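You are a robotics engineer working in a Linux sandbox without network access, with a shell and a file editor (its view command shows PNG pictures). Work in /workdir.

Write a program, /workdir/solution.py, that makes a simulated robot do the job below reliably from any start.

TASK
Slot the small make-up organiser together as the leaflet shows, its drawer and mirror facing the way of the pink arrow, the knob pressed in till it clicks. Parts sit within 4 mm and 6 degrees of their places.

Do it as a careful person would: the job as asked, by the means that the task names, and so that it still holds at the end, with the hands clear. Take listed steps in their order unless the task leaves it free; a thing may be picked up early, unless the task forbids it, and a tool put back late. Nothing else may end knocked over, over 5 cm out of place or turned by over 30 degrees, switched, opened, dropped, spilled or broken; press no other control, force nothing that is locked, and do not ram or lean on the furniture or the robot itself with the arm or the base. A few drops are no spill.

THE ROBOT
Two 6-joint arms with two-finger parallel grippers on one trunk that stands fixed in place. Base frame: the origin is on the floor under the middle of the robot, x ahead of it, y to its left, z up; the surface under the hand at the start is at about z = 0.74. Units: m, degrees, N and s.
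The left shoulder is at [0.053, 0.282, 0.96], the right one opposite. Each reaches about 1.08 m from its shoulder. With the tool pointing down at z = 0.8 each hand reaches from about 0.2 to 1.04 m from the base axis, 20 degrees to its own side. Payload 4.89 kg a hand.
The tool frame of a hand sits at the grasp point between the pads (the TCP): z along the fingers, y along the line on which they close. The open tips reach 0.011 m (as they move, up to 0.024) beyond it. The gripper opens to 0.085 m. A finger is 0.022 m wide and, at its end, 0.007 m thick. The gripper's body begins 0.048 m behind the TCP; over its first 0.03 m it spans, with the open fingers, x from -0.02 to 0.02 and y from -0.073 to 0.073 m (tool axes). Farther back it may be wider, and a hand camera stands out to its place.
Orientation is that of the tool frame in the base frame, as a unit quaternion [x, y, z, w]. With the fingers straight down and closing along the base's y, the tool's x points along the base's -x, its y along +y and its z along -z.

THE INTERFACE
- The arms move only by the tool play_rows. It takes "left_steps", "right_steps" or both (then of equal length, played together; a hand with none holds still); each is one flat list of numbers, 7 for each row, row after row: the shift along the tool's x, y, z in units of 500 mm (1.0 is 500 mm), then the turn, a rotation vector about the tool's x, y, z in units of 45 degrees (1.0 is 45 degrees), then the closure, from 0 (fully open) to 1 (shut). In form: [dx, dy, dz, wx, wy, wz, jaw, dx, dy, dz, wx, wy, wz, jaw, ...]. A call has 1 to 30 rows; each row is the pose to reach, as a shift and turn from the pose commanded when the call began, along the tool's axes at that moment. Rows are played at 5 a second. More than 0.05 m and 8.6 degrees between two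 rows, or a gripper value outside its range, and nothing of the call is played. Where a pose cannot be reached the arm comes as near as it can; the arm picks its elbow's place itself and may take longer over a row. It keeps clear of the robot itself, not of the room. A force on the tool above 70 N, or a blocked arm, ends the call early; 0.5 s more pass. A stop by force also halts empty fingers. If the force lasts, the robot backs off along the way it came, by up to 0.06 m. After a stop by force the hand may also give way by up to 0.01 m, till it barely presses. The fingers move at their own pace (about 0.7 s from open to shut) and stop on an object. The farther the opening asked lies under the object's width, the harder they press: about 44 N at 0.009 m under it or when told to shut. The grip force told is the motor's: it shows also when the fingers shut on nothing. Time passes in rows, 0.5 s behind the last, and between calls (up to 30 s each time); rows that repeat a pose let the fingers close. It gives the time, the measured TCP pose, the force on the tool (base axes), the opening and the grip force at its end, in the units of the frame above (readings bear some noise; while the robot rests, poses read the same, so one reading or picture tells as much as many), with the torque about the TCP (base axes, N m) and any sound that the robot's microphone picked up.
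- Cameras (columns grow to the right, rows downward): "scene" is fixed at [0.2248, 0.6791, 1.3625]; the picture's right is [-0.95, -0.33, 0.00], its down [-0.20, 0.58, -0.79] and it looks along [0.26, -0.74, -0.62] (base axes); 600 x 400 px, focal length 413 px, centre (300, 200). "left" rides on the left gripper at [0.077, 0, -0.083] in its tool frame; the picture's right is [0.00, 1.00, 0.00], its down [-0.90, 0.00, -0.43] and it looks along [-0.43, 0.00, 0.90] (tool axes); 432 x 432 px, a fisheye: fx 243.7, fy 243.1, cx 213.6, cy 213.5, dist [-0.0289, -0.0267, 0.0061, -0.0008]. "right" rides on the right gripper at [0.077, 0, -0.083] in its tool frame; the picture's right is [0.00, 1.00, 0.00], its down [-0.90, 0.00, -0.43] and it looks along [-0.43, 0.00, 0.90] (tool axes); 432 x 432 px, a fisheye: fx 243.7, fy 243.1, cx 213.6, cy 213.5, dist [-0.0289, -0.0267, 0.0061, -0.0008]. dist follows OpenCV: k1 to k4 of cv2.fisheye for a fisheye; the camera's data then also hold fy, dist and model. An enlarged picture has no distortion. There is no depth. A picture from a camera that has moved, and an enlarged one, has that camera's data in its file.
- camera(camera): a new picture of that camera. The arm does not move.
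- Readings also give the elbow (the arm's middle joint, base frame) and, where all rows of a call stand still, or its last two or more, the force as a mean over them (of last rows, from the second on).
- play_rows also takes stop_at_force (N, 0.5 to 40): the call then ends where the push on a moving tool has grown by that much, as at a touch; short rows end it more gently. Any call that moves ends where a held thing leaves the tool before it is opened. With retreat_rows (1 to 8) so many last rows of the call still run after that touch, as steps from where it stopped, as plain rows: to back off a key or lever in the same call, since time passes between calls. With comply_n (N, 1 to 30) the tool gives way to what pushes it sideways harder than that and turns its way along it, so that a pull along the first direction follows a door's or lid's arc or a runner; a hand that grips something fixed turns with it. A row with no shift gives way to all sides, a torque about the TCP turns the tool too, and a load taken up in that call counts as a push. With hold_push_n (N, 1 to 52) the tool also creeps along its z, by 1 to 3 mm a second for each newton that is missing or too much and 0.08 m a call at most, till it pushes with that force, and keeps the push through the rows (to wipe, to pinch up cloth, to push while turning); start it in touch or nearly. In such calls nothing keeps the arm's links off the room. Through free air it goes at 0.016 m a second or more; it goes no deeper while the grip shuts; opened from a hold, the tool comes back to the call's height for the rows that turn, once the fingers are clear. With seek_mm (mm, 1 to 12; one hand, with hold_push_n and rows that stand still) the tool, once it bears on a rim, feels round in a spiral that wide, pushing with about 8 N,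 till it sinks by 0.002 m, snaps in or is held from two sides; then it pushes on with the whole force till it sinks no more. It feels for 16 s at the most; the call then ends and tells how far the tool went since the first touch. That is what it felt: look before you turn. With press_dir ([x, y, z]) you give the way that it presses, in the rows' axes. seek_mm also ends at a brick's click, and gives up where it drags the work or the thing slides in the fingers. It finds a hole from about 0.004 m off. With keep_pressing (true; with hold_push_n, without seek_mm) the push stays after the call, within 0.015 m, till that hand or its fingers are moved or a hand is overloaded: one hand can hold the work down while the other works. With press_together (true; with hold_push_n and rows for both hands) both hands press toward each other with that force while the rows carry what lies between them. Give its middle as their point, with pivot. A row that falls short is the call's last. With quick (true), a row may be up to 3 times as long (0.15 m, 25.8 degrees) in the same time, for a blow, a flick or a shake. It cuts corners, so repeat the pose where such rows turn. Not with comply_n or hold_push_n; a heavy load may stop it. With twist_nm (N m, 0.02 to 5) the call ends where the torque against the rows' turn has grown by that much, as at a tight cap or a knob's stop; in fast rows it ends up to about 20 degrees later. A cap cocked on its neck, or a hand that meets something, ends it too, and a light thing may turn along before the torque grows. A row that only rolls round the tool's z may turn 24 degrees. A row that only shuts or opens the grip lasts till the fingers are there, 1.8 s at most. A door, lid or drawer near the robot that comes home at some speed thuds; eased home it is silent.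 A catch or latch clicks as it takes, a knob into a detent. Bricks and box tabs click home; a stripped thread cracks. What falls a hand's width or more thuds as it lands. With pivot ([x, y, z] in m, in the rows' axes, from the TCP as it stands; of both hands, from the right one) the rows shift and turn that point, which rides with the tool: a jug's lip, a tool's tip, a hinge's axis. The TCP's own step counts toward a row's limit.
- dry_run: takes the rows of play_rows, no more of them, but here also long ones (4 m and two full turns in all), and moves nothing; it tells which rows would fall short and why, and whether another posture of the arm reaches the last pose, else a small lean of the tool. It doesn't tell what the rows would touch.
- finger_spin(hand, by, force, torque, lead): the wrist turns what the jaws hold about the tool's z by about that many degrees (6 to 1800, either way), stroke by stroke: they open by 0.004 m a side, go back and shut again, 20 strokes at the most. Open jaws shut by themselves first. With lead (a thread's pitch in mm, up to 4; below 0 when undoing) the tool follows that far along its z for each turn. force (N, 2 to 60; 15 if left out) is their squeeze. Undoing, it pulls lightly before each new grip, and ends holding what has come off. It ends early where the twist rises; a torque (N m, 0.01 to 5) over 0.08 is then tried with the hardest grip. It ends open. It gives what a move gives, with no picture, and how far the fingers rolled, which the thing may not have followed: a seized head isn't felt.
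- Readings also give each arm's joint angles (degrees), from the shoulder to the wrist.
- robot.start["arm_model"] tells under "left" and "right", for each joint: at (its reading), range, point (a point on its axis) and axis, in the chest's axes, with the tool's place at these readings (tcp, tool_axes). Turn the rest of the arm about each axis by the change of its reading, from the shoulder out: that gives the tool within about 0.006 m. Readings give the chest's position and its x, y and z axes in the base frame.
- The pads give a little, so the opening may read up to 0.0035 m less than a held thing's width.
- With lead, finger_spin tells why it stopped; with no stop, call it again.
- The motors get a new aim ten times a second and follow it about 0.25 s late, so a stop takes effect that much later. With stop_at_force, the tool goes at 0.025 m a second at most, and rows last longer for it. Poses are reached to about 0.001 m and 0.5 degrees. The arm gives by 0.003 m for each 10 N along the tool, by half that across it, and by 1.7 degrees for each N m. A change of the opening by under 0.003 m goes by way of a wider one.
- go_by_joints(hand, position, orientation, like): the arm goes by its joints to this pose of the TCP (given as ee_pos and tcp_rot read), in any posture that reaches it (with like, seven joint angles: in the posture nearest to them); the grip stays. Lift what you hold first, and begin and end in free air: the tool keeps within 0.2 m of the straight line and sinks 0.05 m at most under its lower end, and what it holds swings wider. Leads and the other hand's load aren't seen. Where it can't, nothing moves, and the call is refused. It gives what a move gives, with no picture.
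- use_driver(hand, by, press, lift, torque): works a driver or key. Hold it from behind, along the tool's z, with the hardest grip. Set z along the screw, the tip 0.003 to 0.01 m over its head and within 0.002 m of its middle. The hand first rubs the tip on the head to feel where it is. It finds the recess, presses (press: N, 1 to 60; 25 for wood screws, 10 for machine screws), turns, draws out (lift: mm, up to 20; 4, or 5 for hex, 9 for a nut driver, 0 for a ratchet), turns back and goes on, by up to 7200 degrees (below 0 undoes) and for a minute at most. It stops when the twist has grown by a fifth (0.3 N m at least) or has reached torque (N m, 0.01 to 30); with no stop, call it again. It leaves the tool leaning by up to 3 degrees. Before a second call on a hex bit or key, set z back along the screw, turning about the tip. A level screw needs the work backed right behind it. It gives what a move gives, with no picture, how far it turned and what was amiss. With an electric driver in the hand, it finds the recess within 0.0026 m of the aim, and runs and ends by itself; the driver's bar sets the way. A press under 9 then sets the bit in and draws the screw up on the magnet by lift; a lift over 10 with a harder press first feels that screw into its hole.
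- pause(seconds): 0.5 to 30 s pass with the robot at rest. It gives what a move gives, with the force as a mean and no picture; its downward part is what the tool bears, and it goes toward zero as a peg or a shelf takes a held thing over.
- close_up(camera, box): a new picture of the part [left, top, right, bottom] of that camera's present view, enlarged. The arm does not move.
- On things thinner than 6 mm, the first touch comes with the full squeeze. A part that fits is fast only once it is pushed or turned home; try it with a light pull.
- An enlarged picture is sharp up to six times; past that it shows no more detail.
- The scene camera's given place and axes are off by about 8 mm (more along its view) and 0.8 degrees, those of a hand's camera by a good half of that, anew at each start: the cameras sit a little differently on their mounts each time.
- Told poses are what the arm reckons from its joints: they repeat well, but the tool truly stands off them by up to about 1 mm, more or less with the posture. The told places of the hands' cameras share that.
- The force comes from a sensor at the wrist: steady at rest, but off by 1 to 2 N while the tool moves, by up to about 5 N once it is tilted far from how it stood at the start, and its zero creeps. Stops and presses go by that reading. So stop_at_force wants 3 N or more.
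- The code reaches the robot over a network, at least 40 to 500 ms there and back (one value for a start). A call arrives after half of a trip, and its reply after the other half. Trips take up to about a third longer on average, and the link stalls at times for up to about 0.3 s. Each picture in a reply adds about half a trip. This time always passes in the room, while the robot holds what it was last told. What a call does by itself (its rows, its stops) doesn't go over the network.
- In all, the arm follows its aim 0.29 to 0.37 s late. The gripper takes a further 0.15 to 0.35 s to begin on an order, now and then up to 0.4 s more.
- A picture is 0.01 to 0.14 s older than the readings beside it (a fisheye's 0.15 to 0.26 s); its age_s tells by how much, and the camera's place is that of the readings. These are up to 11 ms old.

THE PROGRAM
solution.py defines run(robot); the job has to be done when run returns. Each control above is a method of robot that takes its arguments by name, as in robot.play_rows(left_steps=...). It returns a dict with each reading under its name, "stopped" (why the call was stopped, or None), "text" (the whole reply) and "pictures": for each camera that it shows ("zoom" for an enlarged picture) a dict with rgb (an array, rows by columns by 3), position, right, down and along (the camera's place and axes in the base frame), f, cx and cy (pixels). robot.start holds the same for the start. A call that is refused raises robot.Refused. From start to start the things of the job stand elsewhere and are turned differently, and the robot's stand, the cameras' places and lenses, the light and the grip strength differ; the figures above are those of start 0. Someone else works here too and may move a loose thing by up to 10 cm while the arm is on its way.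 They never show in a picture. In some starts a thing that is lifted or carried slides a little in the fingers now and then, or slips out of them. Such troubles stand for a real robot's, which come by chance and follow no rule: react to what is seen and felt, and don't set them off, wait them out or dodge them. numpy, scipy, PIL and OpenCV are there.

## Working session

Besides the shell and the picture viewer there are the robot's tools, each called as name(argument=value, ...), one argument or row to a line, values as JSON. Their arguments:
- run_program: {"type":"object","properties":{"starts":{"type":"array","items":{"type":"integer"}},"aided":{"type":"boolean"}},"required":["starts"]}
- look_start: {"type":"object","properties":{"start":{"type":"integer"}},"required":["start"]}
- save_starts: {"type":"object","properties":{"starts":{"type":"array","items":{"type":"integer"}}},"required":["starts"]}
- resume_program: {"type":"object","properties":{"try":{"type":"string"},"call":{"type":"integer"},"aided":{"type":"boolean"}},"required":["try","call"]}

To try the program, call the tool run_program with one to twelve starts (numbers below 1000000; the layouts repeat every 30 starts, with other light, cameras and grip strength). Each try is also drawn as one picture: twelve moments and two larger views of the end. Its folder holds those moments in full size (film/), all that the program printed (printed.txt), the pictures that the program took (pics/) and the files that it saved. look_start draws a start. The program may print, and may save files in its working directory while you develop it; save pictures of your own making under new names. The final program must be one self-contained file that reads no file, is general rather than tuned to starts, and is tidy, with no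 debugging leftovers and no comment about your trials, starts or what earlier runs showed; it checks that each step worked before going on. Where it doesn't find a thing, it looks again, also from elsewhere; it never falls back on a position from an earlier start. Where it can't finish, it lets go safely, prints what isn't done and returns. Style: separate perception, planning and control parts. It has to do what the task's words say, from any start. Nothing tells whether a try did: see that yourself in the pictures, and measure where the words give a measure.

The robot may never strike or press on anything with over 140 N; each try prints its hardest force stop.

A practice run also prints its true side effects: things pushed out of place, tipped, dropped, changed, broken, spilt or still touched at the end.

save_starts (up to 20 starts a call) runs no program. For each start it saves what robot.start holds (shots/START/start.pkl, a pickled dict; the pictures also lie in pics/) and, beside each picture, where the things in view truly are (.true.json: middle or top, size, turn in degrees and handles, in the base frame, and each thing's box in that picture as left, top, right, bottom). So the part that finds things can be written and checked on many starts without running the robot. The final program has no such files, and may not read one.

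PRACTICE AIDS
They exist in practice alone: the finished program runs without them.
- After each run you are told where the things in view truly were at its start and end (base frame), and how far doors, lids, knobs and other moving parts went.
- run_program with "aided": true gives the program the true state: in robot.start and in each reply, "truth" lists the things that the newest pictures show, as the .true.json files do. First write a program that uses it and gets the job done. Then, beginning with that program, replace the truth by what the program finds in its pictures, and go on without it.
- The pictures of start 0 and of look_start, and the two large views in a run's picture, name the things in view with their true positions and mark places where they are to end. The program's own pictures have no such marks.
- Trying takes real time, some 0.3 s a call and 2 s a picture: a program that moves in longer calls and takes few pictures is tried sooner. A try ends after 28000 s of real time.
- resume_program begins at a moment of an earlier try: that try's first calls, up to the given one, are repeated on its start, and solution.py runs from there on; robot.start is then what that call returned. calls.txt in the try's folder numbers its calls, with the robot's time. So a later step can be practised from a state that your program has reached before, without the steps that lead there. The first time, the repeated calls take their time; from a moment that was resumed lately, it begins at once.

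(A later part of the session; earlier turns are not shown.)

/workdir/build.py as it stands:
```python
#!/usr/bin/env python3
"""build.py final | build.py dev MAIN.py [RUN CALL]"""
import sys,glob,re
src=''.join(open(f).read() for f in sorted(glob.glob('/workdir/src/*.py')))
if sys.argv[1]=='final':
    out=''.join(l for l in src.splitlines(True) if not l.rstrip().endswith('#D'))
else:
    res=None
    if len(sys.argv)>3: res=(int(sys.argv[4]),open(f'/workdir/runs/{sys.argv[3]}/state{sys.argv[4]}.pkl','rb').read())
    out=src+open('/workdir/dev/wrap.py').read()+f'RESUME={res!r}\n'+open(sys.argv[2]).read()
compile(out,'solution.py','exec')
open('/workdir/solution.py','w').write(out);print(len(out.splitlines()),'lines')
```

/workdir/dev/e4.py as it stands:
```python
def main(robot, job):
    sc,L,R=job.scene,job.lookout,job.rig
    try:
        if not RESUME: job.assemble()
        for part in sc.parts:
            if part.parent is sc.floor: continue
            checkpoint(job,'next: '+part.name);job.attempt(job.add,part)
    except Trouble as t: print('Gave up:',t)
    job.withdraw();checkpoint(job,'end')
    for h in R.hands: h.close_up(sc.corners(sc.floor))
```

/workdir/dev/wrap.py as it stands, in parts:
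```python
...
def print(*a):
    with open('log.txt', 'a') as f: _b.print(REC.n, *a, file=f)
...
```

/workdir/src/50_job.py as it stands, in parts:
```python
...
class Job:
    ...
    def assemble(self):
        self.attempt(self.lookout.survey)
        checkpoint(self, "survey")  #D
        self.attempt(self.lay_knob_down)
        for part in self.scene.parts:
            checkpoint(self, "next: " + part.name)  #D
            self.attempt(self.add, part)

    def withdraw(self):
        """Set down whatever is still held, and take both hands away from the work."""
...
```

```bash
cd /workdir && cat src/30_plan.py src/32_regrasp.py; cat dev/t3.py dev/t7.py dev/ev.sh
```

```text
# =============================================================================
# Planning: tool poses, viewpoints, grasps and routes
# =============================================================================

ARM_BASE = np.array([0.06, 0.42])
HAND_LENGTH, WRIST_LINKS, WRIST_OFFSET, WRIST_RADIUS = 0.242, (0.1, 0.14), 0.134, 0.065
WIDEST = 0.085
ROLL_LIMIT = 165
STEEPEST_LEAN = 55
PLAY, STAND_OFF = 12 * MM, 0.11
ROW_SHIFT, ROW_TURN = 0.045, 8.3


def tool_pose(position, yaw, tilt=(0.0, 0.0, 0.0)):
    """The tool turned by yaw about the vertical, then tilted by a level rotation vector."""
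    return motion(np.r_[position, tilt]) @ turn(Z, yaw) @ DOWN


def wrist_axes(tool, sign):
    """The point where an arm's last two axes meet, and the directions of its fourth and fifth axes."""
    centre = apply(tool, -HAND_LENGTH * Z)
    away = centre[:2] - ARM_BASE * (1, sign)
    bearing = np.arctan2(away[1], away[0]) + sign * np.arcsin(min(1, WRIST_OFFSET / np.linalg.norm(away)))
    fourth = np.array([-np.sin(bearing), np.cos(bearing), 0])
    return centre, sign * fourth, unit(np.cross(fourth, tool[:3, 2]))


def wrist_points(tool, sign):
    """Points along the middle of the links between the gripper and the forearm."""
    centre, fourth, fifth = wrist_axes(tool, sign)
    joints = np.cumsum([centre, WRIST_LINKS[0] * fifth, WRIST_LINKS[1] * fourth], axis=0)
    return np.linspace([apply(tool, -0.13 * Z), *joints[:-1]], joints, 5).reshape(-1, 3)


def wrist_angles(tool, sign):
    """Tilt, yaw and wrist roll of a tool pose; the yaw runs on through all that the wrist can roll."""
    axis = np.cross(-Z, tool[:3, 2])
    tilt = unit(axis) * np.degrees(np.arctan2(np.linalg.norm(axis), -tool[2, 2]))
    fifth = wrist_axes(tool, sign)[2] @ tool[:3, :3]
    roll = np.degrees(np.arctan2(fifth[1], fifth[0]))
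    return tilt, roll + wrapped(heading(motion(np.r_[0, 0, 0, -tilt]) @ tool @ DOWN) - roll), roll


def row_poses(start, end, sign, step):
    """Evenly spaced tool poses from start to end, with a gentle last step."""
    (tilt, yaw, _), (last_tilt, last_yaw, _) = wrist_angles(start, sign), wrist_angles(end, sign)
    way = end[:3, 3] - start[:3, 3]
    swing = np.linalg.norm(last_tilt - tilt) + abs(last_yaw - yaw)
    count = int(np.ceil(max(np.linalg.norm(way) / step, swing / ROW_TURN, 1e-9)))
    shares = list(np.arange(1, count + 1) / count)
    if np.linalg.norm(way) / count > 0.01 or swing / count > 2:
        shares.insert(-1, 1 - 0.25 / count)
    return [tool_pose(start[:3, 3] + share * way, yaw + share * (last_yaw - yaw), tilt + share * (last_tilt - tilt))
            for share in shares]


def nearest_along(poses, tool):
    """The pose, on the way through some poses, that lies nearest to the tool."""
    between = [start @ motion(share * twist_between(start, end))
               for start, end in zip(poses, poses[1:]) for share in np.linspace(0, 1, 20)]
    return min(between, key=lambda each: np.linalg.norm((each - tool)[:3, 3]))


def viewpoint(mount, target, distance, yaw, lean=0.0, slant=15.0):
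    """The tool pose from which the camera sees a target at some slant from the fingers' direction.

    lean tilts the tool so that the camera looks more nearly level.
    """
    frame = turn(Z, yaw) @ DOWN @ turn(Y, -lean)
    seen_at = mount[:3, 3] + distance * apply(turn(Y, -slant), Z)
    return pose(target - apply(frame, seen_at)) @ frame


def route(start, end, sign, outline, ceiling):
    """The ends of the crossing on which an outline (tool frame) stays over a height."""
    hang = max(tool[2, 3] - apply(tool, outline)[:, 2].min() for tool in [start, *row_poses(start, end, sign, 1.0)])
    return [shift(z=max(0.0, ceiling + hang - tool[2, 3])) @ tool for tool in (start, end)]


def clearance(tool, width, obstacles):
    """The widest of a few margins (mm) by which the hand clears the points while it shuts on a width; 0 if none."""
    local = apply(inverse(tool), obstacles)
    local = local[(np.abs(local[:, 1]) < 0.1) & (local[:, 2] < 0.03) & (np.abs(local[:, 0]) < 0.12)]
    widest = 0
    for margin in (1, 4, 8):
        for opening in (min(width + PLAY, WIDEST) + 3 * MM, width):
            hand = gripper(round(opening, 3), margin)
            if (apply(tool, hand.filling(0.01))[:, 2].min() < TABLE_Z
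                    or any(slab.contains(local).any() for slab in hand.slabs)):
                return widest
        widest = margin
    return widest


def nearness(points, others):
    return KDTree(points).query(others)[0].min()


def awkwardness(tools, width, sign, obstacles):
    """A cost for some tool poses that grows with wrist roll and with nearness to things."""
    roll, room = max(abs(wrist_angles(tool, sign)[2]) for tool in tools), 8
    for tool in tools:
        room = min(room, clearance(tool, width, obstacles)) if roll < ROLL_LIMIT else 0
        if not room or nearness(wrist_points(tool, sign), obstacles[::23]) < WRIST_RADIUS:
            return np.inf
    return roll / ROLL_LIMIT + 8 / room


def arms_apart(tool, other_tool, sign):
    """The room between the wrists of a hand and the other one."""
    return nearness(wrist_points(tool, sign), wrist_points(other_tool, -sign)) - 2 * WRIST_RADIUS


def ranked(options, cost):
    """The options of finite cost, cheapest first."""
    costs = [cost(option) for option in options]
    return [options[k] for k in np.argsort(costs, kind="stable") if np.isfinite(costs[k])]


def backed_off(tool, distance):
    """A tool pose drawn back as steeply as it can be while the pads stay in their planes."""
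    return pose(distance * unit(Z - tool[2, 1] * tool[:3, 1])) @ tool


def way_in(scene, part, height, sign):
    """A part's pose at a height over its goal; it loses its slant on the way down."""
    goal = scene.floor.world @ part.goal
    slant = np.copysign(part.slant, goal[:2, 0] @ (1, sign)) * ramp(height, 0.045, 0.075)
    return goal @ shift(z=height) @ turn(Y, slant)


def ranked_grasps(scene, part, grasps, frames, sign):
    """Those of some grasps with which a hand could hold a part in each of some poses."""
    obstacles = scene.cloud(part)
    return ranked(grasps, lambda grasp: grasp.flaw + awkwardness(
        [frame @ grasp.tool for frame in frames], grasp.width, sign, obstacles))


def ranked_steadyings(scene, pressing, sign):
    """Grasps on the built-in back that leave room for the other hand, which presses the knob in."""
    back, obstacles = scene.back, scene.cloud(scene.back, scene.knob)

    def cost(grasp):
        tool = scene.floor.world @ back.goal @ grasp.tool
        room = arms_apart(tool, pressing, sign)
        return awkwardness([tool], grasp.width, sign, obstacles) - 20 * room if room > 0 else np.inf

    return ranked(back.grasps, cost)


def laying_lean(grasp):
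    """The lean of the tool that brings a held knob's axis nearest to level, and the slope that remains."""
    leans = np.arange(0, STEEPEST_LEAN + 1, 5)
    slopes = np.degrees(np.arcsin([min(1, abs((DOWN @ turn(Y, lean) @ inverse(grasp.tool))[2, 2])) for lean in leans]))
    return leans[slopes.argmin()], slopes.min()


def ranked_tipping_grasps(scene, sign):
    """The grasps on the knob's head with which it could be laid on its side."""
    knob, width, obstacles = scene.knob.world, KNOB_WIDTH * MM, scene.cloud(scene.knob)
    grasps = []
    for yaw, lean in itertools.product(heading(knob) + np.arange(0, 360, 22.5), (0, -12, -20, -30)):
        tips = pose(knob[:3, 3]) @ turn(Z, yaw) @ DOWN @ turn(Y, lean) @ shift(3 * MM, 0, 5 * MM)
        rise = max(0.0, TABLE_Z + MM - apply(tips, PAD_HALF_WIDTH * X)[2])
        if rise < 4.5 * MM:
            grasps.append(Grasp(inverse(knob) @ shift(z=rise) @ tips @ shift(z=-finger_reach(width)), width, 0))

    def cost(grasp):
        askew, slope = abs(grasp.tool[2, 1]), laying_lean(grasp)[1]
        shallowness = (inverse(grasp.tool)[2, 3] - finger_reach(width)) / MM
        return (20 * max(0.0, askew - 0.15) + (slope / 20) ** 2 + shallowness / 3
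                + awkwardness([knob @ grasp.tool], width, sign, obstacles))

    return ranked(grasps, cost)


def free_spots(scene, part):
    """A few points of bare table among the things, roomiest first."""
    things = np.vstack([thing.points() for thing in scene.others(part)])[::5, :2]
    spots = table_grid(things.min(0), things.max(0))[::3, ::3].reshape(-1, 3)
    rim = ConvexHull(things).equations
    room = np.min([KDTree(things).query(spots[:, :2])[0],
                   KDTree(scene.floor.points()[:, :2]).query(spots[:, :2])[0] - 0.015,
                   0.02 - (spots[:, :2] @ rim[:, :2].T + rim[:, 2]).max(1)], axis=0)
    while room.max() > 0.025:
        spot = spots[room.argmax()]
        yield spot
        room[np.linalg.norm(spots - spot, axis=1) < 0.05] = 0


def retaking(scene, knob):
    """The tool pose that would take the knob from above, once it has settled from this pose."""
    axis = unit(knob[:3, 2] * (1, 1, 0))
    return axis_frame((*knob[:2, 3], TABLE_Z + KNOB_WIDTH / 2 * MM), axis) @ scene.knob.grasps[0].tool


def ranked_layings(scene, grasp, spot, sign):
    """Tool poses that lay a held knob on its side at a spot, where it can then be taken from above."""
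    obstacles, lean, tools = scene.cloud(scene.knob), laying_lean(grasp)[0], []
    outline = np.vstack([gripper(grasp.width).filling(0.01), apply(inverse(grasp.tool), KNOB.filling(MM))])
    for yaw in range(0, 360, 20):
        tool = turn(Z, yaw) @ DOWN @ turn(Y, lean)
        knob = tool @ inverse(grasp.tool)
        tools.append(pose(spot - (*knob[:2, 3], apply(tool, outline)[:, 2].min() - MM)) @ tool)

    def cost(tool):
        later = retaking(scene, tool @ inverse(grasp.tool))
        return awkwardness([tool, later], grasp.width, sign, obstacles) + 2 * max(0.0, tool[0, 2])

    return ranked(tools, cost)


def knob_viewpoints(scene, mount, sign):
    """Tool poses all round the knob, those first from which nothing hides it."""
    knob = scene.knob

    def cost(tool):
        points = knob.points(8 * MM) + 5 * MM * Z
        eyes, hidden = np.tile((tool @ mount)[:3, 3], (len(points), 1)), False
        for thing in scene.others(knob):
            hidden |= thing.shape.blocks(apply(inverse(thing.world), points), apply(inverse(thing.world), eyes))
        return 10 * np.mean(hidden) + (wrist_angles(tool, sign)[2] / 150) ** 6 - tool[0, 3]

    return ranked([viewpoint(mount, knob.world[:3, 3], 0.34, yaw, 0, 32) for yaw in range(0, 360, 30)], cost)


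# =============================================================================
# Planning: picking a fallen part up, and passing it from hand to hand
# =============================================================================

def grasp_at(points, x, depth):
    """The grasp across y, on a body's points, with the pads at x and so deep in; None if it would not hold."""
    strip = points[np.abs(points[:, 0] - x) < PAD_HALF_WIDTH + 1.5 * MM]
    tip = strip[:, 2].min() + depth
    between = strip[strip[:, 2] < tip + 2 * MM]
    low, width = between[:, 1].min(), np.ptp(between[:, 1])
    patches = [between[np.abs(between[:, 1] - face) < 0.6 * MM, ::2] for face in (low, low + width)]
    start, end = np.maximum(*[patch.min(0) for patch in patches]), np.minimum(*[patch.max(0) for patch in patches])
    short, long = np.sort(end - start) / MM
    if width > WIDEST - 5.5 * MM or long < 9 or short < (3 if width > 2 * PANEL * MM else 11):
        return None
    flaw = np.linalg.norm((start + end) / 2 - points.mean(0)[::2]) / 0.04 + 30 / long + 4 * MM / depth + 10 * width
    return Grasp(shift(x, low + width / 2, tip - finger_reach(width)), width, flaw)


@functools.lru_cache(None)
def all_grasps(scene, part):
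    """A part's usual grasps, and grasps across each of its axes from all round it."""
    cloud = apply(inverse(part.world), np.vstack([item.points(1.5 * MM) for item in scene.group(part)]))
    grasps = list(part.grasps)
    for across, angle in itertools.product((pose(), turn(Z, 90), turn(X, 90)), range(0, 360, 30)):
        frame = across @ turn(Y, angle)
        points = apply(inverse(frame), cloud)
        for x, depth in itertools.product(np.arange(points[:, 0].min(), points[:, 0].max(), 8 * MM), (4, 12, 24)):
            grasp = grasp_at(points, x, depth * MM)
            if grasp:
                grasps += [grasp._replace(tool=frame @ grasp.tool @ turn(Z, flip)) for flip in (0, 180)]
    return sorted(grasps, key=lambda grasp: grasp.flaw)


def ranked_placing_grasps(scene, part, grasps, sign):
    """Those of some grasps with which a hand could set a part in its place from above."""
    upright = [grasp for grasp in grasps
               if grasp.tool[2, 2] < -0.8 and abs(grasp.tool[1, 1]) > 0.9 and grasp.width < part.grasps[0].width + MM]
    return ranked_grasps(scene, part, upright, [scene.floor.world @ part.goal], sign)


def ranked_pickings(scene, part):
    """The (side, grasp) pairs by which a fallen part can be picked up, those that need least passing on first."""
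    obstacles, grasps = scene.cloud(part), all_grasps(scene, part)
    placing = {(sign, id(grasp)) for sign in (1, -1) for grasp in ranked_placing_grasps(scene, part, grasps, sign)}

    def cost(option):
        sign, grasp = option
        tool = part.world @ grasp.tool
        lean = np.linalg.norm(wrist_angles(tool, sign)[0])
        if lean > STEEPEST_LEAN + 15:
            return np.inf
        passes = 0 if (sign, id(grasp)) in placing else 1 if abs(grasp.tool[2, 2]) < 0.2 else 1.5
        total = 5 * passes + grasp.flaw + (lean / 40) ** 3 - sign * tool[1, 3] + awkwardness(
            [backed_off(tool, distance) for distance in (0, 0.02, 0.05)], grasp.width, sign, obstacles)
        return total if total < np.inf and clearance(backed_off(tool, STAND_OFF), WIDEST, obstacles) else np.inf

    return ranked(list(itertools.product((1, -1), grasps)), cost)


def room_between(held, grasp):
    """The clearance (mm) between two hands on one part."""
    aloft = shift(z=TABLE_Z + 1)
    giver = apply(aloft @ held.tool, gripper(round(held.width + PLAY / 2, 3)).filling(6 * MM))
    return clearance(aloft @ grasp.tool, grasp.width, giver)


def handovers(scene, part, held, sign):
    """Grasps for the other hand that bring a held part nearer to being placed, each with the part's pose for it."""
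    grasps, spot = all_grasps(scene, part), shift(0.47, scene.floor.world[1, 3] / 2, 1.03)
    sideways = [grasp for grasp in grasps if abs(grasp.tool[2, 2]) < 0.2]
    for grasp in ranked_placing_grasps(scene, part, grasps, -sign) + sideways:
        giving, taking = held.tool[:3, 2], grasp.tool[:3, 2]
        if not -0.55 < giving @ taking < 0.3 or room_between(held, grasp) < 8:
            continue
        up, left = -unit(giving + taking), sign * unit(taking - giving)
        centred = inverse(pose((held.tool + grasp.tool)[:3, 3] / 2, np.c_[np.cross(left, up), left, up]))
        for frame in (spot @ turn(Z, yaw) @ centred for yaw in (0, -25, 25)):
            if all(abs(wrist_angles(frame @ each.tool, side)[2]) < ROLL_LIMIT
                   for each, side in ((held, sign), (grasp, -sign))):
                sag = scene.ceiling(part) - apply(frame, part.shape.corners)[:, 2].min()
                yield grasp, shift(z=max(0.0, sag)) @ frame
"""offline planning check on the 30 true layouts"""
exec(open('/workdir/dev/lib.py').read());exec(open('/workdir/dev/lay.py').read().split('if __name__')[0])
def true_scene(s):
    sc=Scene();sc.unseen=set();L=layout(s)
    get=lambda n:sorted([t for t in L if t['name']==n],key=lambda t:t['centre'][0])
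    def at(t,z=TABLE_Z,flip=False): return shift(*t['centre'][:2],z)@turn(Z,t['yaw'])
    f=get('white organiser floor')[0];sc.floor.local=at(f,.75)
    for r,names in zip(sc.racks,(['low white side','tall white wall'],['cat-ear mirror','pink pocket front','lilac divider'],['long pink back'])):
        T=[t for n in names for t in get(n)];r.local=shift(*np.mean([t['centre'][:2] for t in T],0),TABLE_Z)@turn(Z,-90+(T[0]['yaw']+180)%180-90)
    sc.holder.local=shift(f['centre'][0]-.12,f['centre'][1]-.06,TABLE_Z)
    sc.cover.local=at(get('lilac drawer cover')[0]);d=get('small organiser drawer')[0];sc.drawer.local=shift(*d['centre'][:2],TABLE_Z)@turn(Z,-180+(d['yaw']+180)%180)
    k=get('gold drawer knob')[0];ax=apply(turn(Z,-90)@turn(Y,k['tilt']),Z);sc.knob.local=axis_frame(np.array(k['centre'])+.005*ax,ax)
    return sc
if __name__=='__main__':
  for s in range(30):
    sc=true_scene(s);sg=1 if sc.knob.world[1,3]>sc.floor.world[1,3] else -1;t=time.time()
    G=ranked_tipping_grasps(sc,sg);S=list(free_spots(sc,sc.knob))
    if not G: print(s,'NO GRASP');continue
    g=G[0];T=sc.knob.world@g.tool
    print(s,len(G),'lean',round(np.linalg.norm(wrist_angles(T,sg)[0])),'yaw',round(wrist_angles(T,sg)[1]),'clear',clearance(T,.031,sc.cloud(sc.knob)),'depth %.1f'%((finger_reach(.015)-inverse(g.tool)[2,3])*1e3),np.array(laying_lean(g)),[(p[:2].round(2).tolist(),[round(wrist_angles(x,sg)[1]) for x in ranked_layings(sc,g,p,sg)[:3]]) for p in S[:2]],len(S),'%.1fs'%(time.time()-t))
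exec(open('/workdir/dev/t3.py').read().split("if __name__=='__main__':\n  for")[0])
for s in range(30):
    sc=true_scene(s);out=[]
    for p in sc.parts:
        sg=1 if p.world[1,3]>sc.floor.world[1,3]/2 else -1
        if p is sc.knob:
            out.append([[len(ranked_steadyings(sc,sc.floor.world@p.goal@g.tool,-k)) for g in p.grasps] for k in (1,-1)])
        else:
            G=ranked_grasps(sc,p,p.grasps,[p.world,sc.floor.world@p.goal],sg);out.append(len(G))
        p.parent,p.local=sc.floor,p.goal
    print(s,out,flush=True)
#!/bin/bash
# ev.sh RUNPREFIX : notable events
for d in /workdir/runs/$1*; do echo "# $(basename $d)"; grep -E '^[0-9]+ (  !|Trying|== end|== DROP|Traceback|  REFUSED|Not done|Gave)|^[<A-Za-z].*(Error|Trouble)' $d/log.txt | cut -c1-${2:-170}; done
```

```bash
cd /workdir && cat > src/60_run.py <<'EOF'


def run(robot):
    job = Job(robot)
    try:
        job.assemble()
    except (Trouble, robot.Refused) as trouble:
        print(f"Giving up: {trouble}.")
    finally:
        job.withdraw()
    missing = [part.name for part in job.scene.parts if part.parent is not job.scene.floor]
    print(f"Not done: {', '.join(missing)}." if missing else "The organiser is assembled.")
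EOF
export OMP_NUM_THREADS=1; sed -i 's/clearance(T,.031/clearance(T,.015/' dev/t3.py; (timeout 550 python3 dev/t3.py > /tmp/t3.txt 2>&1 &) ; timeout 550 python3 dev/t7.py; cat /tmp/t3.txt | cut -c1-150; python3 build.py dev dev/e4.py
```

```text
0 [10, 10, 6, 6, 6, 6, 2, 2, 6, 6, [[6, 0], [6, 0]], 2, 10]
1 [10, 10, 6, 6, 6, 6, 2, 2, 6, 6, [[6, 0], [6, 0]], 2, 10]
2 [10, 10, 6, 6, 6, 6, 2, 2, 6, 6, [[6, 0], [6, 0]], 2, 10]
3 [10, 10, 6, 6, 6, 6, 2, 2, 6, 6, [[6, 0], [6, 0]], 2, 9]
4 [10, 10, 6, 6, 6, 6, 2, 2, 6, 6, [[0, 0], [6, 6]], 1, 10]
5 [10, 10, 6, 6, 6, 6, 2, 2, 6, 6, [[4, 0], [6, 0]], 1, 10]
6 [10, 10, 6, 6, 6, 6, 2, 2, 6, 6, [[6, 0], [6, 0]], 2, 9]
7 [10, 10, 6, 6, 6, 6, 2, 2, 6, 6, [[2, 0], [6, 0]], 2, 10]
8 [10, 8, 6, 3, 6, 6, 2, 2, 6, 6, [[6, 2], [2, 0]], 2, 9]
9 [10, 10, 6, 6, 6, 6, 2, 2, 6, 6, [[2, 0], [6, 0]], 2, 9]
10 [10, 10, 6, 6, 6, 6, 2, 2, 6, 6, [[6, 0], [2, 0]], 1, 10]
11 [10, 10, 6, 6, 6, 6, 2, 2, 6, 6, [[2, 0], [6, 2]], 1, 10]
12 [10, 10, 6, 6, 6, 6, 2, 2, 6, 6, [[6, 0], [2, 0]], 1, 10]
13 [10, 10, 6, 6, 6, 6, 2, 2, 6, 6, [[6, 0], [2, 0]], 1, 10]
14 [10, 10, 6, 6, 6, 6, 2, 2, 6, 6, [[4, 0], [6, 0]], 1, 10]
15 [10, 10, 6, 6, 6, 6, 2, 2, 6, 6, [[6, 0], [6, 0]], 2, 10]
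16 [10, 10, 6, 6, 6, 6, 2, 2, 6, 6, [[6, 0], [6, 0]], 1, 10]
17 [10, 10, 6, 5, 6, 6, 2, 2, 6, 6, [[6, 2], [2, 0]], 2, 10]
18 [10, 10, 6, 6, 6, 6, 2, 2, 6, 6, [[6, 0], [2, 0]], 1, 9]
19 [10, 10, 6, 6, 6, 6, 2, 2, 6, 6, [[2, 0], [4, 0]], 2, 10]
20 [10, 10, 6, 6, 6, 6, 2, 2, 6, 6, [[4, 0], [2, 0]], 1, 9]
21 [10, 10, 6, 6, 6, 6, 2, 2, 6, 6, [[6, 0], [4, 0]], 1, 10]
22 [10, 10, 6, 5, 6, 6, 2, 2, 6, 6, [[6, 0], [2, 0]], 1, 10]
23 [10, 10, 6, 6, 6, 6, 2, 2, 6, 6, [[2, 0], [6, 0]], 2, 9]
24 [10, 10, 6, 6, 6, 6, 2, 2, 6, 6, [[6, 0], [6, 0]], 2, 9]
25 [10, 10, 6, 6, 6, 6, 2, 2, 6, 6, [[6, 0], [2, 0]], 2, 10]
26 [10, 10, 6, 6, 6, 6, 2, 2, 6, 6, [[2, 0], [6, 0]], 2, 10]
27 [10, 10, 6, 6, 6, 6, 2, 2, 6, 6, [[6, 0], [6, 0]], 1, 10]
28 [10, 10, 6, 6, 6, 6, 2, 2, 6, 6, [[6, 0], [6, 0]], 2, 10]
29 [10, 10, 6, 6, 6, 6, 2, 2, 6, 6, [[6, 0], [6, 0]], 2, 10]
0 59 lean 30 yaw -45 clear 8 depth 5.0 [55.  5.] [([0.27, 0.11], [80, 60, 40]), ([0.27, 0.06], [80, 60, -80])] 12 1.0s
1 57 lean 30 yaw -22 clear 8 depth 5.0 [55.  5.] [([0.35, 0.18], [80, 100, -100]), ([0.58, -0.16], [])] 11 0.7s
2 5 lean 30 yaw 0 clear 4 depth 5.0 [55.  5.] [([0.34, 0.2], [80, 100, 120]), ([0.26, -0.14], [100, -220, -180])] 11 0.9s
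3 51 lean 30 yaw 22 clear 8 depth 5.0 [55.  5.] [([0.28, 0.01], [80, 100, 120]), ([0.29, 0.13], [-80, 80, 100])] 11 1.0s
4 43 lean 30 yaw -22 clear 8 depth 5.0 [55.  5.] [([0.27, -0.11], [160, 180, 80]), ([0.44, -0.11], [140, 160, 80])] 15 1.1s
5 59 lean 30 yaw -45 clear 8 depth 5.0 [55.  5.] [([0.31, 0.15], [100, -80, -100]), ([0.3, 0.0], [80, -80, -100])] 10 1.2s
6 34 lean 30 yaw 45 clear 8 depth 5.0 [55.  5.] [([0.27, 0.09], [-60, -80, 80]), ([0.27, 0.04], [80, 100, 120])] 14 1.4s
7 28 lean 30 yaw 68 clear 8 depth 5.0 [55.  5.] [([0.28, 0.02], [60, 80, -80]), ([0.28, -0.04], [60, 80, -80])] 15 1.1s
8 42 lean 30 yaw 45 clear 8 depth 5.0 [55.  5.] [([0.32, 0.21], [80, 100, 120]), ([0.32, 0.15], [80, 100, 120])] 13 1.1s
9 19 lean 30 yaw 45 clear 4 depth 1.5 [30.    2.19] [([0.26, -0.14], [60, -200]), ([0.28, -0.0], [-60, -80, -40])] 12 0.7s
10 26 lean 30 yaw 67 clear 8 depth 5.0 [55.  5.] [([0.29, 0.11], [-80, 80, 100]), ([0.28, 0.02], [80, 100, 120])] 13 0.7s
11 28 lean 30 yaw 68 clear 8 depth 5.0 [55.  5.] [([0.27, -0.05], [80, 100, 120]), ([0.27, 0.0], [80, 100, 120])] 7 0.9s
12 57 lean 30 yaw -22 clear 8 depth 5.0 [55.  5.] [([0.32, -0.09], [-180, -200, 60]), ([0.33, 0.05], [80, 100, -120])] 8 0.8s
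13 57 lean 30 yaw -22 clear 8 depth 5.0 [55.  5.] [([0.65, -0.07], []), ([0.62, -0.02], [-180])] 15 0.6s
14 59 lean 30 yaw 67 clear 8 depth 5.0 [55.  5.] [([0.27, 0.01], [80, 100, 120]), ([0.27, 0.06], [80, 100, 120])] 10 1.0s
15 32 lean 20 yaw -23 clear 8 depth 0.8 [55. 15.] [([0.38, 0.23], [100, -80, -100]), ([0.26, 0.15], [-80, 40, 60])] 16 1.2s
16 42 lean 30 yaw -68 clear 8 depth 5.0 [55.  5.] [([0.27, 0.08], [80, 100, 120]), ([0.27, 0.14], [-60, -80, 80])] 14 0.9s
17 46 lean 30 yaw 0 clear 8 depth 5.0 [55.  5.] [([0.37, 0.21], [120, 140, 160]), ([0.32, 0.2], [80, 100, 120])] 16 0.9s
18 6 lean 30 yaw -45 clear 4 depth 5.0 [55.  5.] [([0.34, 0.2], [-80, 120, 140]), ([0.33, 0.14], [-80, 80, 100])] 18 0.7s
19 43 lean 30 yaw 23 clear 8 depth 5.0 [55.  5.] [([0.39, 0.13], [-80, 100, 120]), ([0.39, 0.0], [80, 100, 120])] 16 0.7s
20 1 lean 20 yaw 0 clear 1 depth 0.8 [55. 15.] [([0.36, 0.04], [80, 100, -100]), ([0.37, 0.09], [60, 80, 100])] 8 0.8s
21 15 lean 30 yaw 23 clear 8 depth 5.0 [55.  5.] [([0.3, 0.19], [80, 100, 120]), ([0.28, 0.09], [-80, 80, 100])] 15 1.1s
22 18 lean 30 yaw 22 clear 8 depth 5.0 [55.  5.] [([0.33, 0.22], [80, 100, 120]), ([0.32, 0.07], [80, 100, 120])] 11 0.9s
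23 59 lean 30 yaw -45 clear 8 depth 5.0 [55.  5.] [([0.44, 0.09], [100, 120, -140]), ([0.31, -0.1], [60, -100, 100])] 12 1.2s
24 58 lean 30 yaw -45 clear 8 depth 5.0 [55.  5.] [([0.28, 0.04], [80, 100, -120]), ([0.28, 0.1], [80, -80, 100])] 17 0.8s
25 57 lean 30 yaw -45 clear 8 depth 5.0 [55.  5.] [([0.33, 0.13], [80, 60, 100]), ([0.33, 0.08], [80, 60, 100])] 10 0.8s
26 56 lean 30 yaw -45 clear 8 depth 5.0 [55.  5.] [([0.39, -0.08], [60, 80, 100]), ([0.39, -0.02], [60, 80, -80])] 14 0.9s
27 52 lean 30 yaw -22 clear 8 depth 5.0 [55.  5.] [([0.26, -0.12], [-180, -200, 40]), ([0.54, 0.1], [-140])] 15 0.9s
28 57 lean 30 yaw -45 clear 8 depth 5.0 [55.  5.] [([0.27, 0.03], [60, 80, 100]), ([0.27, 0.09], [80, 60, -80])] 11 1.0s
29 20 lean 30 yaw -22 clear 8 depth 5.0 [55.  5.] [([0.28, 0.18], [120, 140, 160]), ([0.26, 0.05], [80, 100, 120])] 21 1.1s
2212 lines
```

run_program(
  starts=[1,8,9,10,13,20,12,27],
)

```text
start 1: the program ran to its end; ended at 260 s after 125 calls; force stops 0; side effects: none; picture: runs/018_start1/film.png
truly, at the start (base frame, m): white organiser floor middle [0.424, -0.021, 0.745], turned -94.0 degrees; low white side middle [0.441, 0.237, 0.789], turned -105.0 degrees; low white side middle [0.48, 0.227, 0.789], turned -105.0 degrees; tall white wall middle [0.518, 0.216, 0.82], turned -105.0 degrees; tall white wall middle [0.557, 0.206, 0.82], turned -105.0 degrees; pink pocket front middle [0.468, -0.232, 0.778], turned -94.0 degrees; lilac divider middle [0.544, -0.237, 0.789], turned -94.0 degrees; pink pocket front middle [0.506, -0.235, 0.778], turned -94.0 degrees; lilac divider middle [0.582, -0.24, 0.789], turned -94.0 degrees; long pink back middle [0.561, -0.003, 0.794], turned -95.0 degrees; small organiser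 drawer middle [0.312, -0.204, 0.762], turned -86.0 degrees; lilac drawer cover middle [0.271, 0.076, 0.752], turned 175.0 degrees; cat-ear mirror middle [0.431, -0.229, 0.779], turned -94.0 degrees; gold drawer knob middle [0.288, 0.207, 0.751], turned -26.0 degrees; pink eyeshadow pan middle [0.594, -0.518, 0.747], turned -93.0 degrees; green eyeshadow pan middle [0.66, -0.518, 0.747], turned -84.0 degrees
truly, at the end (base frame, m): white organiser floor middle [0.424, -0.022, 0.745], turned -94.0 degrees; low white side middle [0.441, 0.237, 0.789], turned -105.0 degrees; low white side middle [0.481, 0.234, 0.789], turned -106.0 degrees; tall white wall middle [0.421, -0.065, 0.816], turned -4.0 degrees; tall white wall middle [0.432, 0.084, 0.752], turned -9.0 degrees; pink pocket front middle [0.468, -0.232, 0.778], turned -94.0 degrees; lilac divider middle [0.544, -0.237, 0.789], turned -94.0 degrees; pink pocket front middle [0.506, -0.235, 0.778], turned -94.0 degrees; lilac divider middle [0.582, -0.24, 0.789], turned -94.0 degrees; long pink back middle [0.561, -0.003, 0.794], turned -95.0 degrees; small organiser drawer middle [0.312, -0.204, 0.762], turned -86.0 degrees; lilac drawer cover middle [0.271, 0.076, 0.752], turned 175.0 degrees; cat-ear mirror middle [0.431, -0.229, 0.779], turned -94.0 degrees; gold drawer knob middle [0.35, 0.17, 0.747], turned -5.0 degrees; narrow panel rack middle [0.506, -0.235, 0.754], turned -94.0 degrees; long panel rack middle [0.561, -0.003, 0.752], turned -95.0 degrees

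start 8: the program ran to its end; ended at 440 s after 211 calls; force stops 0; side effects: none; picture: runs/018_start8/film.png
truly, at the start (base frame, m): white organiser floor middle [0.456, 0.101, 0.745], turned -93.0 degrees; low white side middle [0.501, 0.343, 0.789], turned -92.0 degrees; low white side middle [0.541, 0.342, 0.789], turned -92.0 degrees; tall white wall middle [0.581, 0.341, 0.82], turned -92.0 degrees; tall white wall middle [0.621, 0.34, 0.82], turned -92.0 degrees; pink pocket front middle [0.538, -0.099, 0.778], turned -89.0 degrees; lilac divider middle [0.614, -0.098, 0.789], turned -89.0 degrees; pink pocket front middle [0.576, -0.098, 0.778], turned -89.0 degrees; lilac divider middle [0.652, -0.097, 0.789], turned -89.0 degrees; long pink back middle [0.621, 0.103, 0.794], turned -89.0 degrees; small organiser drawer middle [0.387, -0.104, 0.762], turned -105.0 degrees; lilac drawer cover middle [0.346, 0.325, 0.752], turned 144.0 degrees; cat-ear mirror middle [0.5, -0.1, 0.779], turned -89.0 degrees; gold drawer knob middle [0.498, -0.191, 0.751], turned 0.0 degrees; narrow panel rack middle [0.576, -0.098, 0.754], turned -89.0 degrees; wide panel rack middle [0.561, 0.341, 0.754], turned -92.0 degrees
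truly, at the end (base frame, m): white organiser floor middle [0.457, 0.101, 0.745], turned -93.0 degrees; low white side middle [0.451, -0.007, 0.785], turned -3.0 degrees; low white side middle [0.463, 0.208, 0.785], turned -3.0 degrees; tall white wall middle [0.455, 0.058, 0.816], turned -3.0 degrees; tall white wall middle [0.46, 0.143, 0.816], turned -3.0 degrees; pink pocket front middle [0.537, -0.099, 0.778], turned -89.0 degrees; lilac divider middle [0.613, -0.098, 0.789], turned -89.0 degrees; pink pocket front middle [0.575, -0.098, 0.778], turned -89.0 degrees; lilac divider middle [0.461, 0.175, 0.785], turned -93.0 degrees; long pink back middle [0.621, 0.103, 0.794], turned -89.0 degrees; small organiser drawer middle [0.387, -0.104, 0.762], turned -105.0 degrees; lilac drawer cover middle [0.346, 0.325, 0.752], turned 144.0 degrees; cat-ear mirror middle [0.499, -0.1, 0.779], turned -89.0 degrees; gold drawer knob middle [0.32, 0.199, 0.747], turned -130.0 degrees; narrow panel rack middle [0.575, -0.098, 0.754], turned -89.0 degrees; leaflet middle [0.789, 0.07, 0.873], turned -90.0 degrees

start 9: the program ran to its end; ended at 1521 s after 751 calls; force stops 0; side effects: none; picture: runs/018_start9/film.png
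truly, at the start (base frame, m): white organiser floor middle [0.413, -0.011, 0.745], turned -86.0 degrees; low white side middle [0.507, 0.233, 0.789], turned -97.0 degrees; low white side middle [0.547, 0.229, 0.789], turned -97.0 degrees; tall white wall middle [0.586, 0.224, 0.82], turned -97.0 degrees; tall white wall middle [0.626, 0.219, 0.82], turned -97.0 degrees; pink pocket front middle [0.439, -0.209, 0.778], turned -94.0 degrees; lilac divider middle [0.515, -0.214, 0.789], turned -94.0 degrees; pink pocket front middle [0.477, -0.212, 0.778], turned -94.0 degrees; lilac divider middle [0.553, -0.217, 0.789], turned -94.0 degrees; long pink back middle [0.571, -0.012, 0.794], turned -85.0 degrees; small organiser drawer middle [0.284, -0.225, 0.762], turned -83.0 degrees; lilac drawer cover middle [0.367, 0.197, 0.752], turned 87.0 degrees; cat-ear mirror middle [0.402, -0.206, 0.779], turned -94.0 degrees; gold drawer knob middle [0.322, -0.005, 0.752], turned -170.0 degrees; wide panel rack middle [0.567, 0.226, 0.754], turned -97.0 degrees; leaflet middle [0.768, -0.023, 0.873], turned -90.0 degrees
truly, at the end (base frame, m): white organiser floor middle [0.401, -0.043, 0.745], turned -101.0 degrees; low white side middle [0.381, -0.148, 0.785], turned -11.0 degrees; low white side middle [0.422, 0.063, 0.785], turned -11.0 degrees; tall white wall middle [0.393, -0.084, 0.816], turned -11.0 degrees; tall white wall middle [0.41, -0.001, 0.816], turned -11.0 degrees; pink pocket front middle [0.334, -0.106, 0.774], turned -101.0 degrees; lilac divider middle [0.387, -0.116, 0.785], turned -101.0 degrees; pink pocket front middle [0.363, 0.041, 0.774], turned -101.0 degrees; lilac divider middle [0.416, 0.031, 0.785], turned -101.0 degrees; long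 pink back middle [0.457, -0.054, 0.798], turned 79.0 degrees; small organiser drawer middle [0.396, -0.042, 0.772], turned -101.0 degrees; lilac drawer cover middle [0.429, 0.144, 0.752], turned -116.0 degrees; cat-ear mirror middle [0.402, -0.214, 0.779], turned -92.0 degrees; gold drawer knob middle [0.331, -0.029, 0.772], turned -101.0 degrees; wide panel rack middle [0.567, 0.226, 0.754], turned -97.0 degrees; narrow panel rack middle [0.478, -0.217, 0.754], turned -92.0 degrees

start 10: the program ran to its end; ended at 497 s after 269 calls; force stops 0; side effects: none; picture: runs/018_start10/film.png
truly, at the start (base frame, m): white organiser floor middle [0.427, -0.015, 0.745], turned -95.0 degrees; low white side middle [0.422, 0.213, 0.789], turned -81.0 degrees; low white side middle [0.461, 0.219, 0.789], turned -81.0 degrees; tall white wall middle [0.501, 0.226, 0.82], turned -81.0 degrees; tall white wall middle [0.54, 0.232, 0.82], turned -81.0 degrees; pink pocket front middle [0.461, -0.212, 0.778], turned -85.0 degrees; lilac divider middle [0.537, -0.205, 0.789], turned -85.0 degrees; pink pocket front middle [0.499, -0.209, 0.778], turned -85.0 degrees; lilac divider middle [0.575, -0.202, 0.789], turned -85.0 degrees; long pink back middle [0.574, -0.019, 0.794], turned -95.0 degrees; small organiser drawer middle [0.291, -0.209, 0.762], turned -89.0 degrees; lilac drawer cover middle [0.316, 0.245, 0.752], turned -177.0 degrees; cat-ear mirror middle [0.423, -0.215, 0.779], turned -85.0 degrees; gold drawer knob middle [0.284, -0.276, 0.751], turned 103.0 degrees; wide panel rack middle [0.481, 0.222, 0.754], turned -81.0 degrees; narrow panel rack middle [0.499, -0.209, 0.754], turned -85.0 degrees
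truly, at the end (base frame, m): white organiser floor middle [0.427, -0.015, 0.745], turned -95.0 degrees; low white side middle [0.418, -0.122, 0.785], turned -5.0 degrees; low white side middle [0.436, 0.092, 0.785], turned -5.0 degrees; tall white wall middle [0.423, -0.057, 0.816], turned -5.0 degrees; tall white wall middle [0.431, 0.027, 0.816], turned -5.0 degrees; pink pocket front middle [0.435, -0.222, 0.779], turned -76.0 degrees; lilac divider middle [0.42, -0.089, 0.785], turned -95.0 degrees; pink pocket front middle [0.38, 0.065, 0.774], turned -95.0 degrees; lilac divider middle [0.434, 0.06, 0.785], turned -95.0 degrees; long pink back middle [0.574, -0.019, 0.794], turned -95.0 degrees; small organiser drawer middle [0.291, -0.209, 0.762], turned -89.0 degrees; lilac drawer cover middle [0.316, 0.245, 0.752], turned -177.0 degrees; cat-ear mirror middle [0.424, -0.215, 0.78], turned -85.0 degrees; gold drawer knob middle [0.293, 0.118, 0.748], turned -169.0 degrees; narrow panel rack middle [0.5, -0.209, 0.754], turned -85.0 degrees; knob holder middle [0.276, -0.075, 0.746], turned -90.0 degrees

start 13: the program ran to its end; ended at 205 s after 114 calls; force stops 0; side effects: none; picture: runs/018_start13/film.png
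truly, at the start (base frame, m): white organiser floor middle [0.488, 0.034, 0.745], turned -90.0 degrees; low white side middle [0.507, 0.291, 0.789], turned -85.0 degrees; low white side middle [0.547, 0.294, 0.789], turned -85.0 degrees; tall white wall middle [0.587, 0.298, 0.82], turned -85.0 degrees; tall white wall middle [0.626, 0.301, 0.82], turned -85.0 degrees; pink pocket front middle [0.599, -0.165, 0.778], turned -96.0 degrees; lilac divider middle [0.675, -0.172, 0.789], turned -96.0 degrees; pink pocket front middle [0.637, -0.169, 0.778], turned -96.0 degrees; lilac divider middle [0.713, -0.176, 0.789], turned -96.0 degrees; long pink back middle [0.667, 0.075, 0.794], turned -71.0 degrees; small organiser drawer middle [0.425, -0.169, 0.762], turned -106.0 degrees; lilac drawer cover middle [0.397, 0.264, 0.752], turned -12.0 degrees; cat-ear mirror middle [0.561, -0.161, 0.779], turned -96.0 degrees; gold drawer knob middle [0.352, 0.1, 0.751], turned 144.0 degrees; narrow panel rack middle [0.637, -0.169, 0.754], turned -96.0 degrees; wide panel rack middle [0.567, 0.296, 0.754], turned -85.0 degrees
truly, at the end (base frame, m): white organiser floor middle [0.487, 0.034, 0.745], turned -90.0 degrees; low white side middle [0.507, 0.291, 0.789], turned -85.0 degrees; low white side middle [0.547, 0.294, 0.789], turned -85.0 degrees; tall white wall middle [0.487, -0.008, 0.816], turned 0.0 degrees; tall white wall middle [0.62, 0.17, 0.768], turned -147.0 degrees; pink pocket front middle [0.599, -0.165, 0.778], turned -96.0 degrees; lilac divider middle [0.675, -0.172, 0.789], turned -96.0 degrees; pink pocket front middle [0.637, -0.169, 0.778], turned -96.0 degrees; lilac divider middle [0.713, -0.176, 0.789], turned -96.0 degrees; long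 pink back middle [0.669, 0.072, 0.794], turned -72.0 degrees; small organiser drawer middle [0.425, -0.169, 0.762], turned -106.0 degrees; lilac drawer cover middle [0.397, 0.264, 0.752], turned -12.0 degrees; cat-ear mirror middle [0.561, -0.161, 0.779], turned -96.0 degrees; gold drawer knob middle [0.627, -0.022, 0.748], turned -91.0 degrees; narrow panel rack middle [0.637, -0.169, 0.754], turned -96.0 degrees; wide panel rack middle [0.567, 0.296, 0.754], turned -85.0 degrees

start 20: the program ran to its end; ended at 760 s after 423 calls; force stops 0; side effects: none; picture: runs/018_start20/film.png
truly, at the start (base frame, m): white organiser floor middle [0.497, 0.027, 0.745], turned -88.0 degrees; low white side middle [0.523, 0.26, 0.789], turned -83.0 degrees; low white side middle [0.562, 0.265, 0.789], turned -83.0 degrees; tall white wall middle [0.602, 0.27, 0.82], turned -83.0 degrees; tall white wall middle [0.642, 0.275, 0.82], turned -83.0 degrees; pink pocket front middle [0.539, -0.162, 0.778], turned -86.0 degrees; lilac divider middle [0.615, -0.157, 0.789], turned -86.0 degrees; pink pocket front middle [0.577, -0.16, 0.778], turned -86.0 degrees; lilac divider middle [0.653, -0.155, 0.789], turned -86.0 degrees; long pink back middle [0.633, 0.04, 0.794], turned -94.0 degrees; small organiser drawer middle [0.382, -0.168, 0.762], turned -96.0 degrees; lilac drawer cover middle [0.421, 0.274, 0.752], turned -175.0 degrees; cat-ear mirror middle [0.501, -0.165, 0.779], turned -86.0 degrees; gold drawer knob middle [0.605, -0.063, 0.751], turned 165.0 degrees; wide panel rack middle [0.582, 0.268, 0.754], turned -83.0 degrees; narrow panel rack middle [0.577, -0.16, 0.754], turned -86.0 degrees
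truly, at the end (base frame, m): white organiser floor middle [0.502, 0.027, 0.745], turned -88.0 degrees; low white side middle [0.506, -0.081, 0.785], turned 2.0 degrees; low white side middle [0.499, 0.135, 0.785], turned 2.0 degrees; tall white wall middle [0.504, -0.016, 0.816], turned 2.0 degrees; tall white wall middle [0.501, 0.07, 0.816], turned 2.0 degrees; pink pocket front middle [0.451, -0.05, 0.774], turned -88.0 degrees; lilac divider middle [0.505, -0.048, 0.785], turned -88.0 degrees; pink pocket front middle [0.446, 0.1, 0.774], turned -88.0 degrees; lilac divider middle [0.5, 0.102, 0.785], turned -88.0 degrees; long pink back middle [0.559, 0.029, 0.798], turned -88.0 degrees; small organiser drawer middle [0.497, 0.027, 0.772], turned -88.0 degrees; lilac drawer cover middle [0.497, 0.027, 0.808], turned -88.0 degrees; cat-ear mirror middle [0.522, 0.027, 0.874], turned -88.0 degrees; gold drawer knob middle [0.431, 0.025, 0.772], turned 92.0 degrees; wide panel rack middle [0.583, 0.268, 0.754], turned -83.0 degrees; narrow panel rack middle [0.577, -0.16, 0.754], turned -86.0 degrees

start 12: the program ran to its end; ended at 911 s after 480 calls; force stops 0; side effects: none; picture: runs/018_start12/film.png
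truly, at the start (base frame, m): white organiser floor middle [0.465, 0.045, 0.745], turned -90.0 degrees; low white side middle [0.478, 0.256, 0.789], turned -79.0 degrees; low white side middle [0.517, 0.264, 0.789], turned -79.0 degrees; tall white wall middle [0.556, 0.272, 0.82], turned -79.0 degrees; tall white wall middle [0.596, 0.28, 0.82], turned -79.0 degrees; pink pocket front middle [0.487, -0.14, 0.778], turned -91.0 degrees; lilac divider middle [0.563, -0.141, 0.789], turned -91.0 degrees; pink pocket front middle [0.525, -0.141, 0.778], turned -91.0 degrees; lilac divider middle [0.601, -0.142, 0.789], turned -91.0 degrees; long pink back middle [0.594, 0.048, 0.794], turned -84.0 degrees; small organiser drawer middle [0.348, -0.184, 0.762], turned -89.0 degrees; lilac drawer cover middle [0.375, 0.262, 0.752], turned -3.0 degrees; cat-ear mirror middle [0.449, -0.14, 0.779], turned -91.0 degrees; gold drawer knob middle [0.287, 0.216, 0.751], turned 132.0 degrees; narrow panel rack middle [0.525, -0.141, 0.754], turned -91.0 degrees; wide panel rack middle [0.537, 0.268, 0.754], turned -79.0 degrees
truly, at the end (base frame, m): white organiser floor middle [0.47, 0.045, 0.745], turned -90.0 degrees; low white side middle [0.47, -0.063, 0.785], turned 0.0 degrees; low white side middle [0.471, 0.152, 0.785], turned 0.0 degrees; tall white wall middle [0.47, 0.002, 0.816], turned 0.0 degrees; tall white wall middle [0.47, 0.087, 0.816], turned 0.0 degrees; pink pocket front middle [0.416, -0.03, 0.774], turned -90.0 degrees; lilac divider middle [0.47, -0.03, 0.785], turned -90.0 degrees; pink pocket front middle [0.417, 0.12, 0.774], turned -90.0 degrees; lilac divider middle [0.47, 0.12, 0.785], turned -90.0 degrees; long pink back middle [0.527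, 0.045, 0.798], turned -90.0 degrees; small organiser drawer middle [0.465, 0.045, 0.772], turned -90.0 degrees; lilac drawer cover middle [0.464, 0.045, 0.808], turned -90.0 degrees; cat-ear mirror middle [0.489, 0.044, 0.874], turned -90.0 degrees; gold drawer knob middle [0.399, 0.045, 0.772], turned -90.0 degrees; wide panel rack middle [0.537, 0.268, 0.754], turned -79.0 degrees; narrow panel rack middle [0.524, -0.141, 0.754], turned -91.0 degrees

start 27: the program ran to its end; ended at 834 s after 420 calls; force stops 0; side effects: none; picture: runs/018_start27/film.png
truly, at the start (base frame, m): white organiser floor middle [0.406, 0.017, 0.745], turned -91.0 degrees; low white side middle [0.419, 0.232, 0.789], turned -94.0 degrees; low white side middle [0.459, 0.229, 0.789], turned -94.0 degrees; tall white wall middle [0.499, 0.226, 0.82], turned -94.0 degrees; tall white wall middle [0.539, 0.223, 0.82], turned -94.0 degrees; pink pocket front middle [0.456, -0.221, 0.778], turned -89.0 degrees; lilac divider middle [0.532, -0.22, 0.789], turned -89.0 degrees; pink pocket front middle [0.494, -0.221, 0.778], turned -89.0 degrees; lilac divider middle [0.57, -0.22, 0.789], turned -89.0 degrees; long pink back middle [0.564, -0.036, 0.794], turned -105.0 degrees; small organiser drawer middle [0.288, -0.213, 0.762], turned -88.0 degrees; lilac drawer cover middle [0.303, 0.226, 0.752], turned 174.0 degrees; cat-ear mirror middle [0.418, -0.222, 0.779], turned -89.0 degrees; gold drawer knob middle [0.368, 0.06, 0.757], turned -28.0 degrees; leaflet middle [0.743, 0.009, 0.873], turned -91.0 degrees; narrow panel rack middle [0.494, -0.221, 0.754], turned -89.0 degrees
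truly, at the end (base frame, m): white organiser floor middle [0.414, 0.02, 0.745], turned -91.0 degrees; low white side middle [0.411, -0.088, 0.785], turned -1.0 degrees; low white side middle [0.416, 0.127, 0.785], turned -1.0 degrees; tall white wall middle [0.413, -0.023, 0.816], turned -1.0 degrees; tall white wall middle [0.415, 0.062, 0.816], turned -1.0 degrees; pink pocket front middle [0.358, -0.054, 0.774], turned -91.0 degrees; lilac divider middle [0.412, -0.056, 0.785], turned -91.0 degrees; pink pocket front middle [0.362, 0.096, 0.774], turned -91.0 degrees; lilac divider middle [0.415, 0.095, 0.785], turned -91.0 degrees; long pink back middle [0.471, 0.018, 0.798], turned -91.0 degrees; small organiser drawer middle [0.409, 0.019, 0.772], turned -91.0 degrees; lilac drawer cover middle [0.408, 0.019, 0.808], turned -91.0 degrees; cat-ear mirror middle [0.433, 0.019, 0.874], turned -91.0 degrees; gold drawer knob middle [0.343, 0.021, 0.772], turned 89.0 degrees; narrow panel rack middle [0.495, -0.221, 0.754], turned -90.0 degrees; wide panel rack middle [0.479, 0.227, 0.754], turned -94.0 degrees
```

```bash
cd /workdir; dev/ev.sh 018 150
```

```text
# 018_start1
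123   ! t=257.2 heard: thud
123 Trying again: the second tall wall has slipped out of the fingers.
124   ! t=258.3 stopped in row 1 (left hand): the held thing left the tool; the commanded pose is now the measured one
125 Traceback (most recent call last):
ValueError: The truth value of an array with more than one element is ambiguous. Use a.any() or a.all()
125 == end call 125 t=260.3 real 360 cpu 35
# 018_start10
267   ! t=494.0 stopped in row 8 (right hand): the held thing left the tool; the commanded pose is now the measured one
267 Trying again: the second pocket front has slipped out of the fingers.
269 Traceback (most recent call last):
ValueError: The truth value of an array with more than one element is ambiguous. Use a.any() or a.all()
269 == end call 269 t=497.2 real 805 cpu 59
# 018_start12
366 Trying again: the drawer does not go in.
415   ! t=789.6 heard: snap
415   ! t=789.6 stopped in row 5 (right hand): it sank and bears again, or is held from two sides; the commanded pose is now the measured one
480 == end call 480 t=910.9 real 1639 cpu 116
# 018_start13
112   ! t=201.4 heard: thud
112   ! t=201.4 stopped in row 9 (left hand): the held thing left the tool; the commanded pose is now the measured one
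112 Trying again: the second tall wall has slipped out of the fingers.
114 Traceback (most recent call last):
ValueError: The truth value of an array with more than one element is ambiguous. Use a.any() or a.all()
114 == end call 114 t=204.5 real 264 cpu 33
# 018_start20
353   ! t=634.9 heard: snap
353   ! t=634.9 stopped in row 5 (left hand): it sank and bears again, or is held from two sides; the commanded pose is now the measured one
423 == end call 423 t=759.5 real 1336 cpu 95
# 018_start27
354   ! t=705.5 heard: snap
354   ! t=705.5 stopped in row 5 (left hand): it sank and bears again, or is held from two sides; the commanded pose is now the measured one
420 == end call 420 t=833.2 real 1411 cpu 97
# 018_start8
208 Trying again: the second divider has slipped out of the fingers.
209   ! t=435.6 stopped in row 1 (right hand): the held thing left the tool; the commanded pose is now the measured one
211 Traceback (most recent call last):
ValueError: The truth value of an array with more than one element is ambiguous. Use a.any() or a.all()
211 == end call 211 t=439.6 real 679 cpu 51
# 018_start9
240 Trying again: the second divider does not go in.
410   ! t=810.3 heard: snap
410   ! t=810.3 stopped in row 5 (right hand): it sank and bears again, or is held from two sides; the commanded pose is now the measured one
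474 Trying again: the cover does not go in.
521 Trying again: the cover does not go in.
575 Trying again: the cover does not go in.
632 Trying again: the cover does not go in.
689 Trying again: the cover does not go in.
736 Gave up: the cover does not go in
751 == end call 751 t=1520.1 real 2988 cpu 229
```

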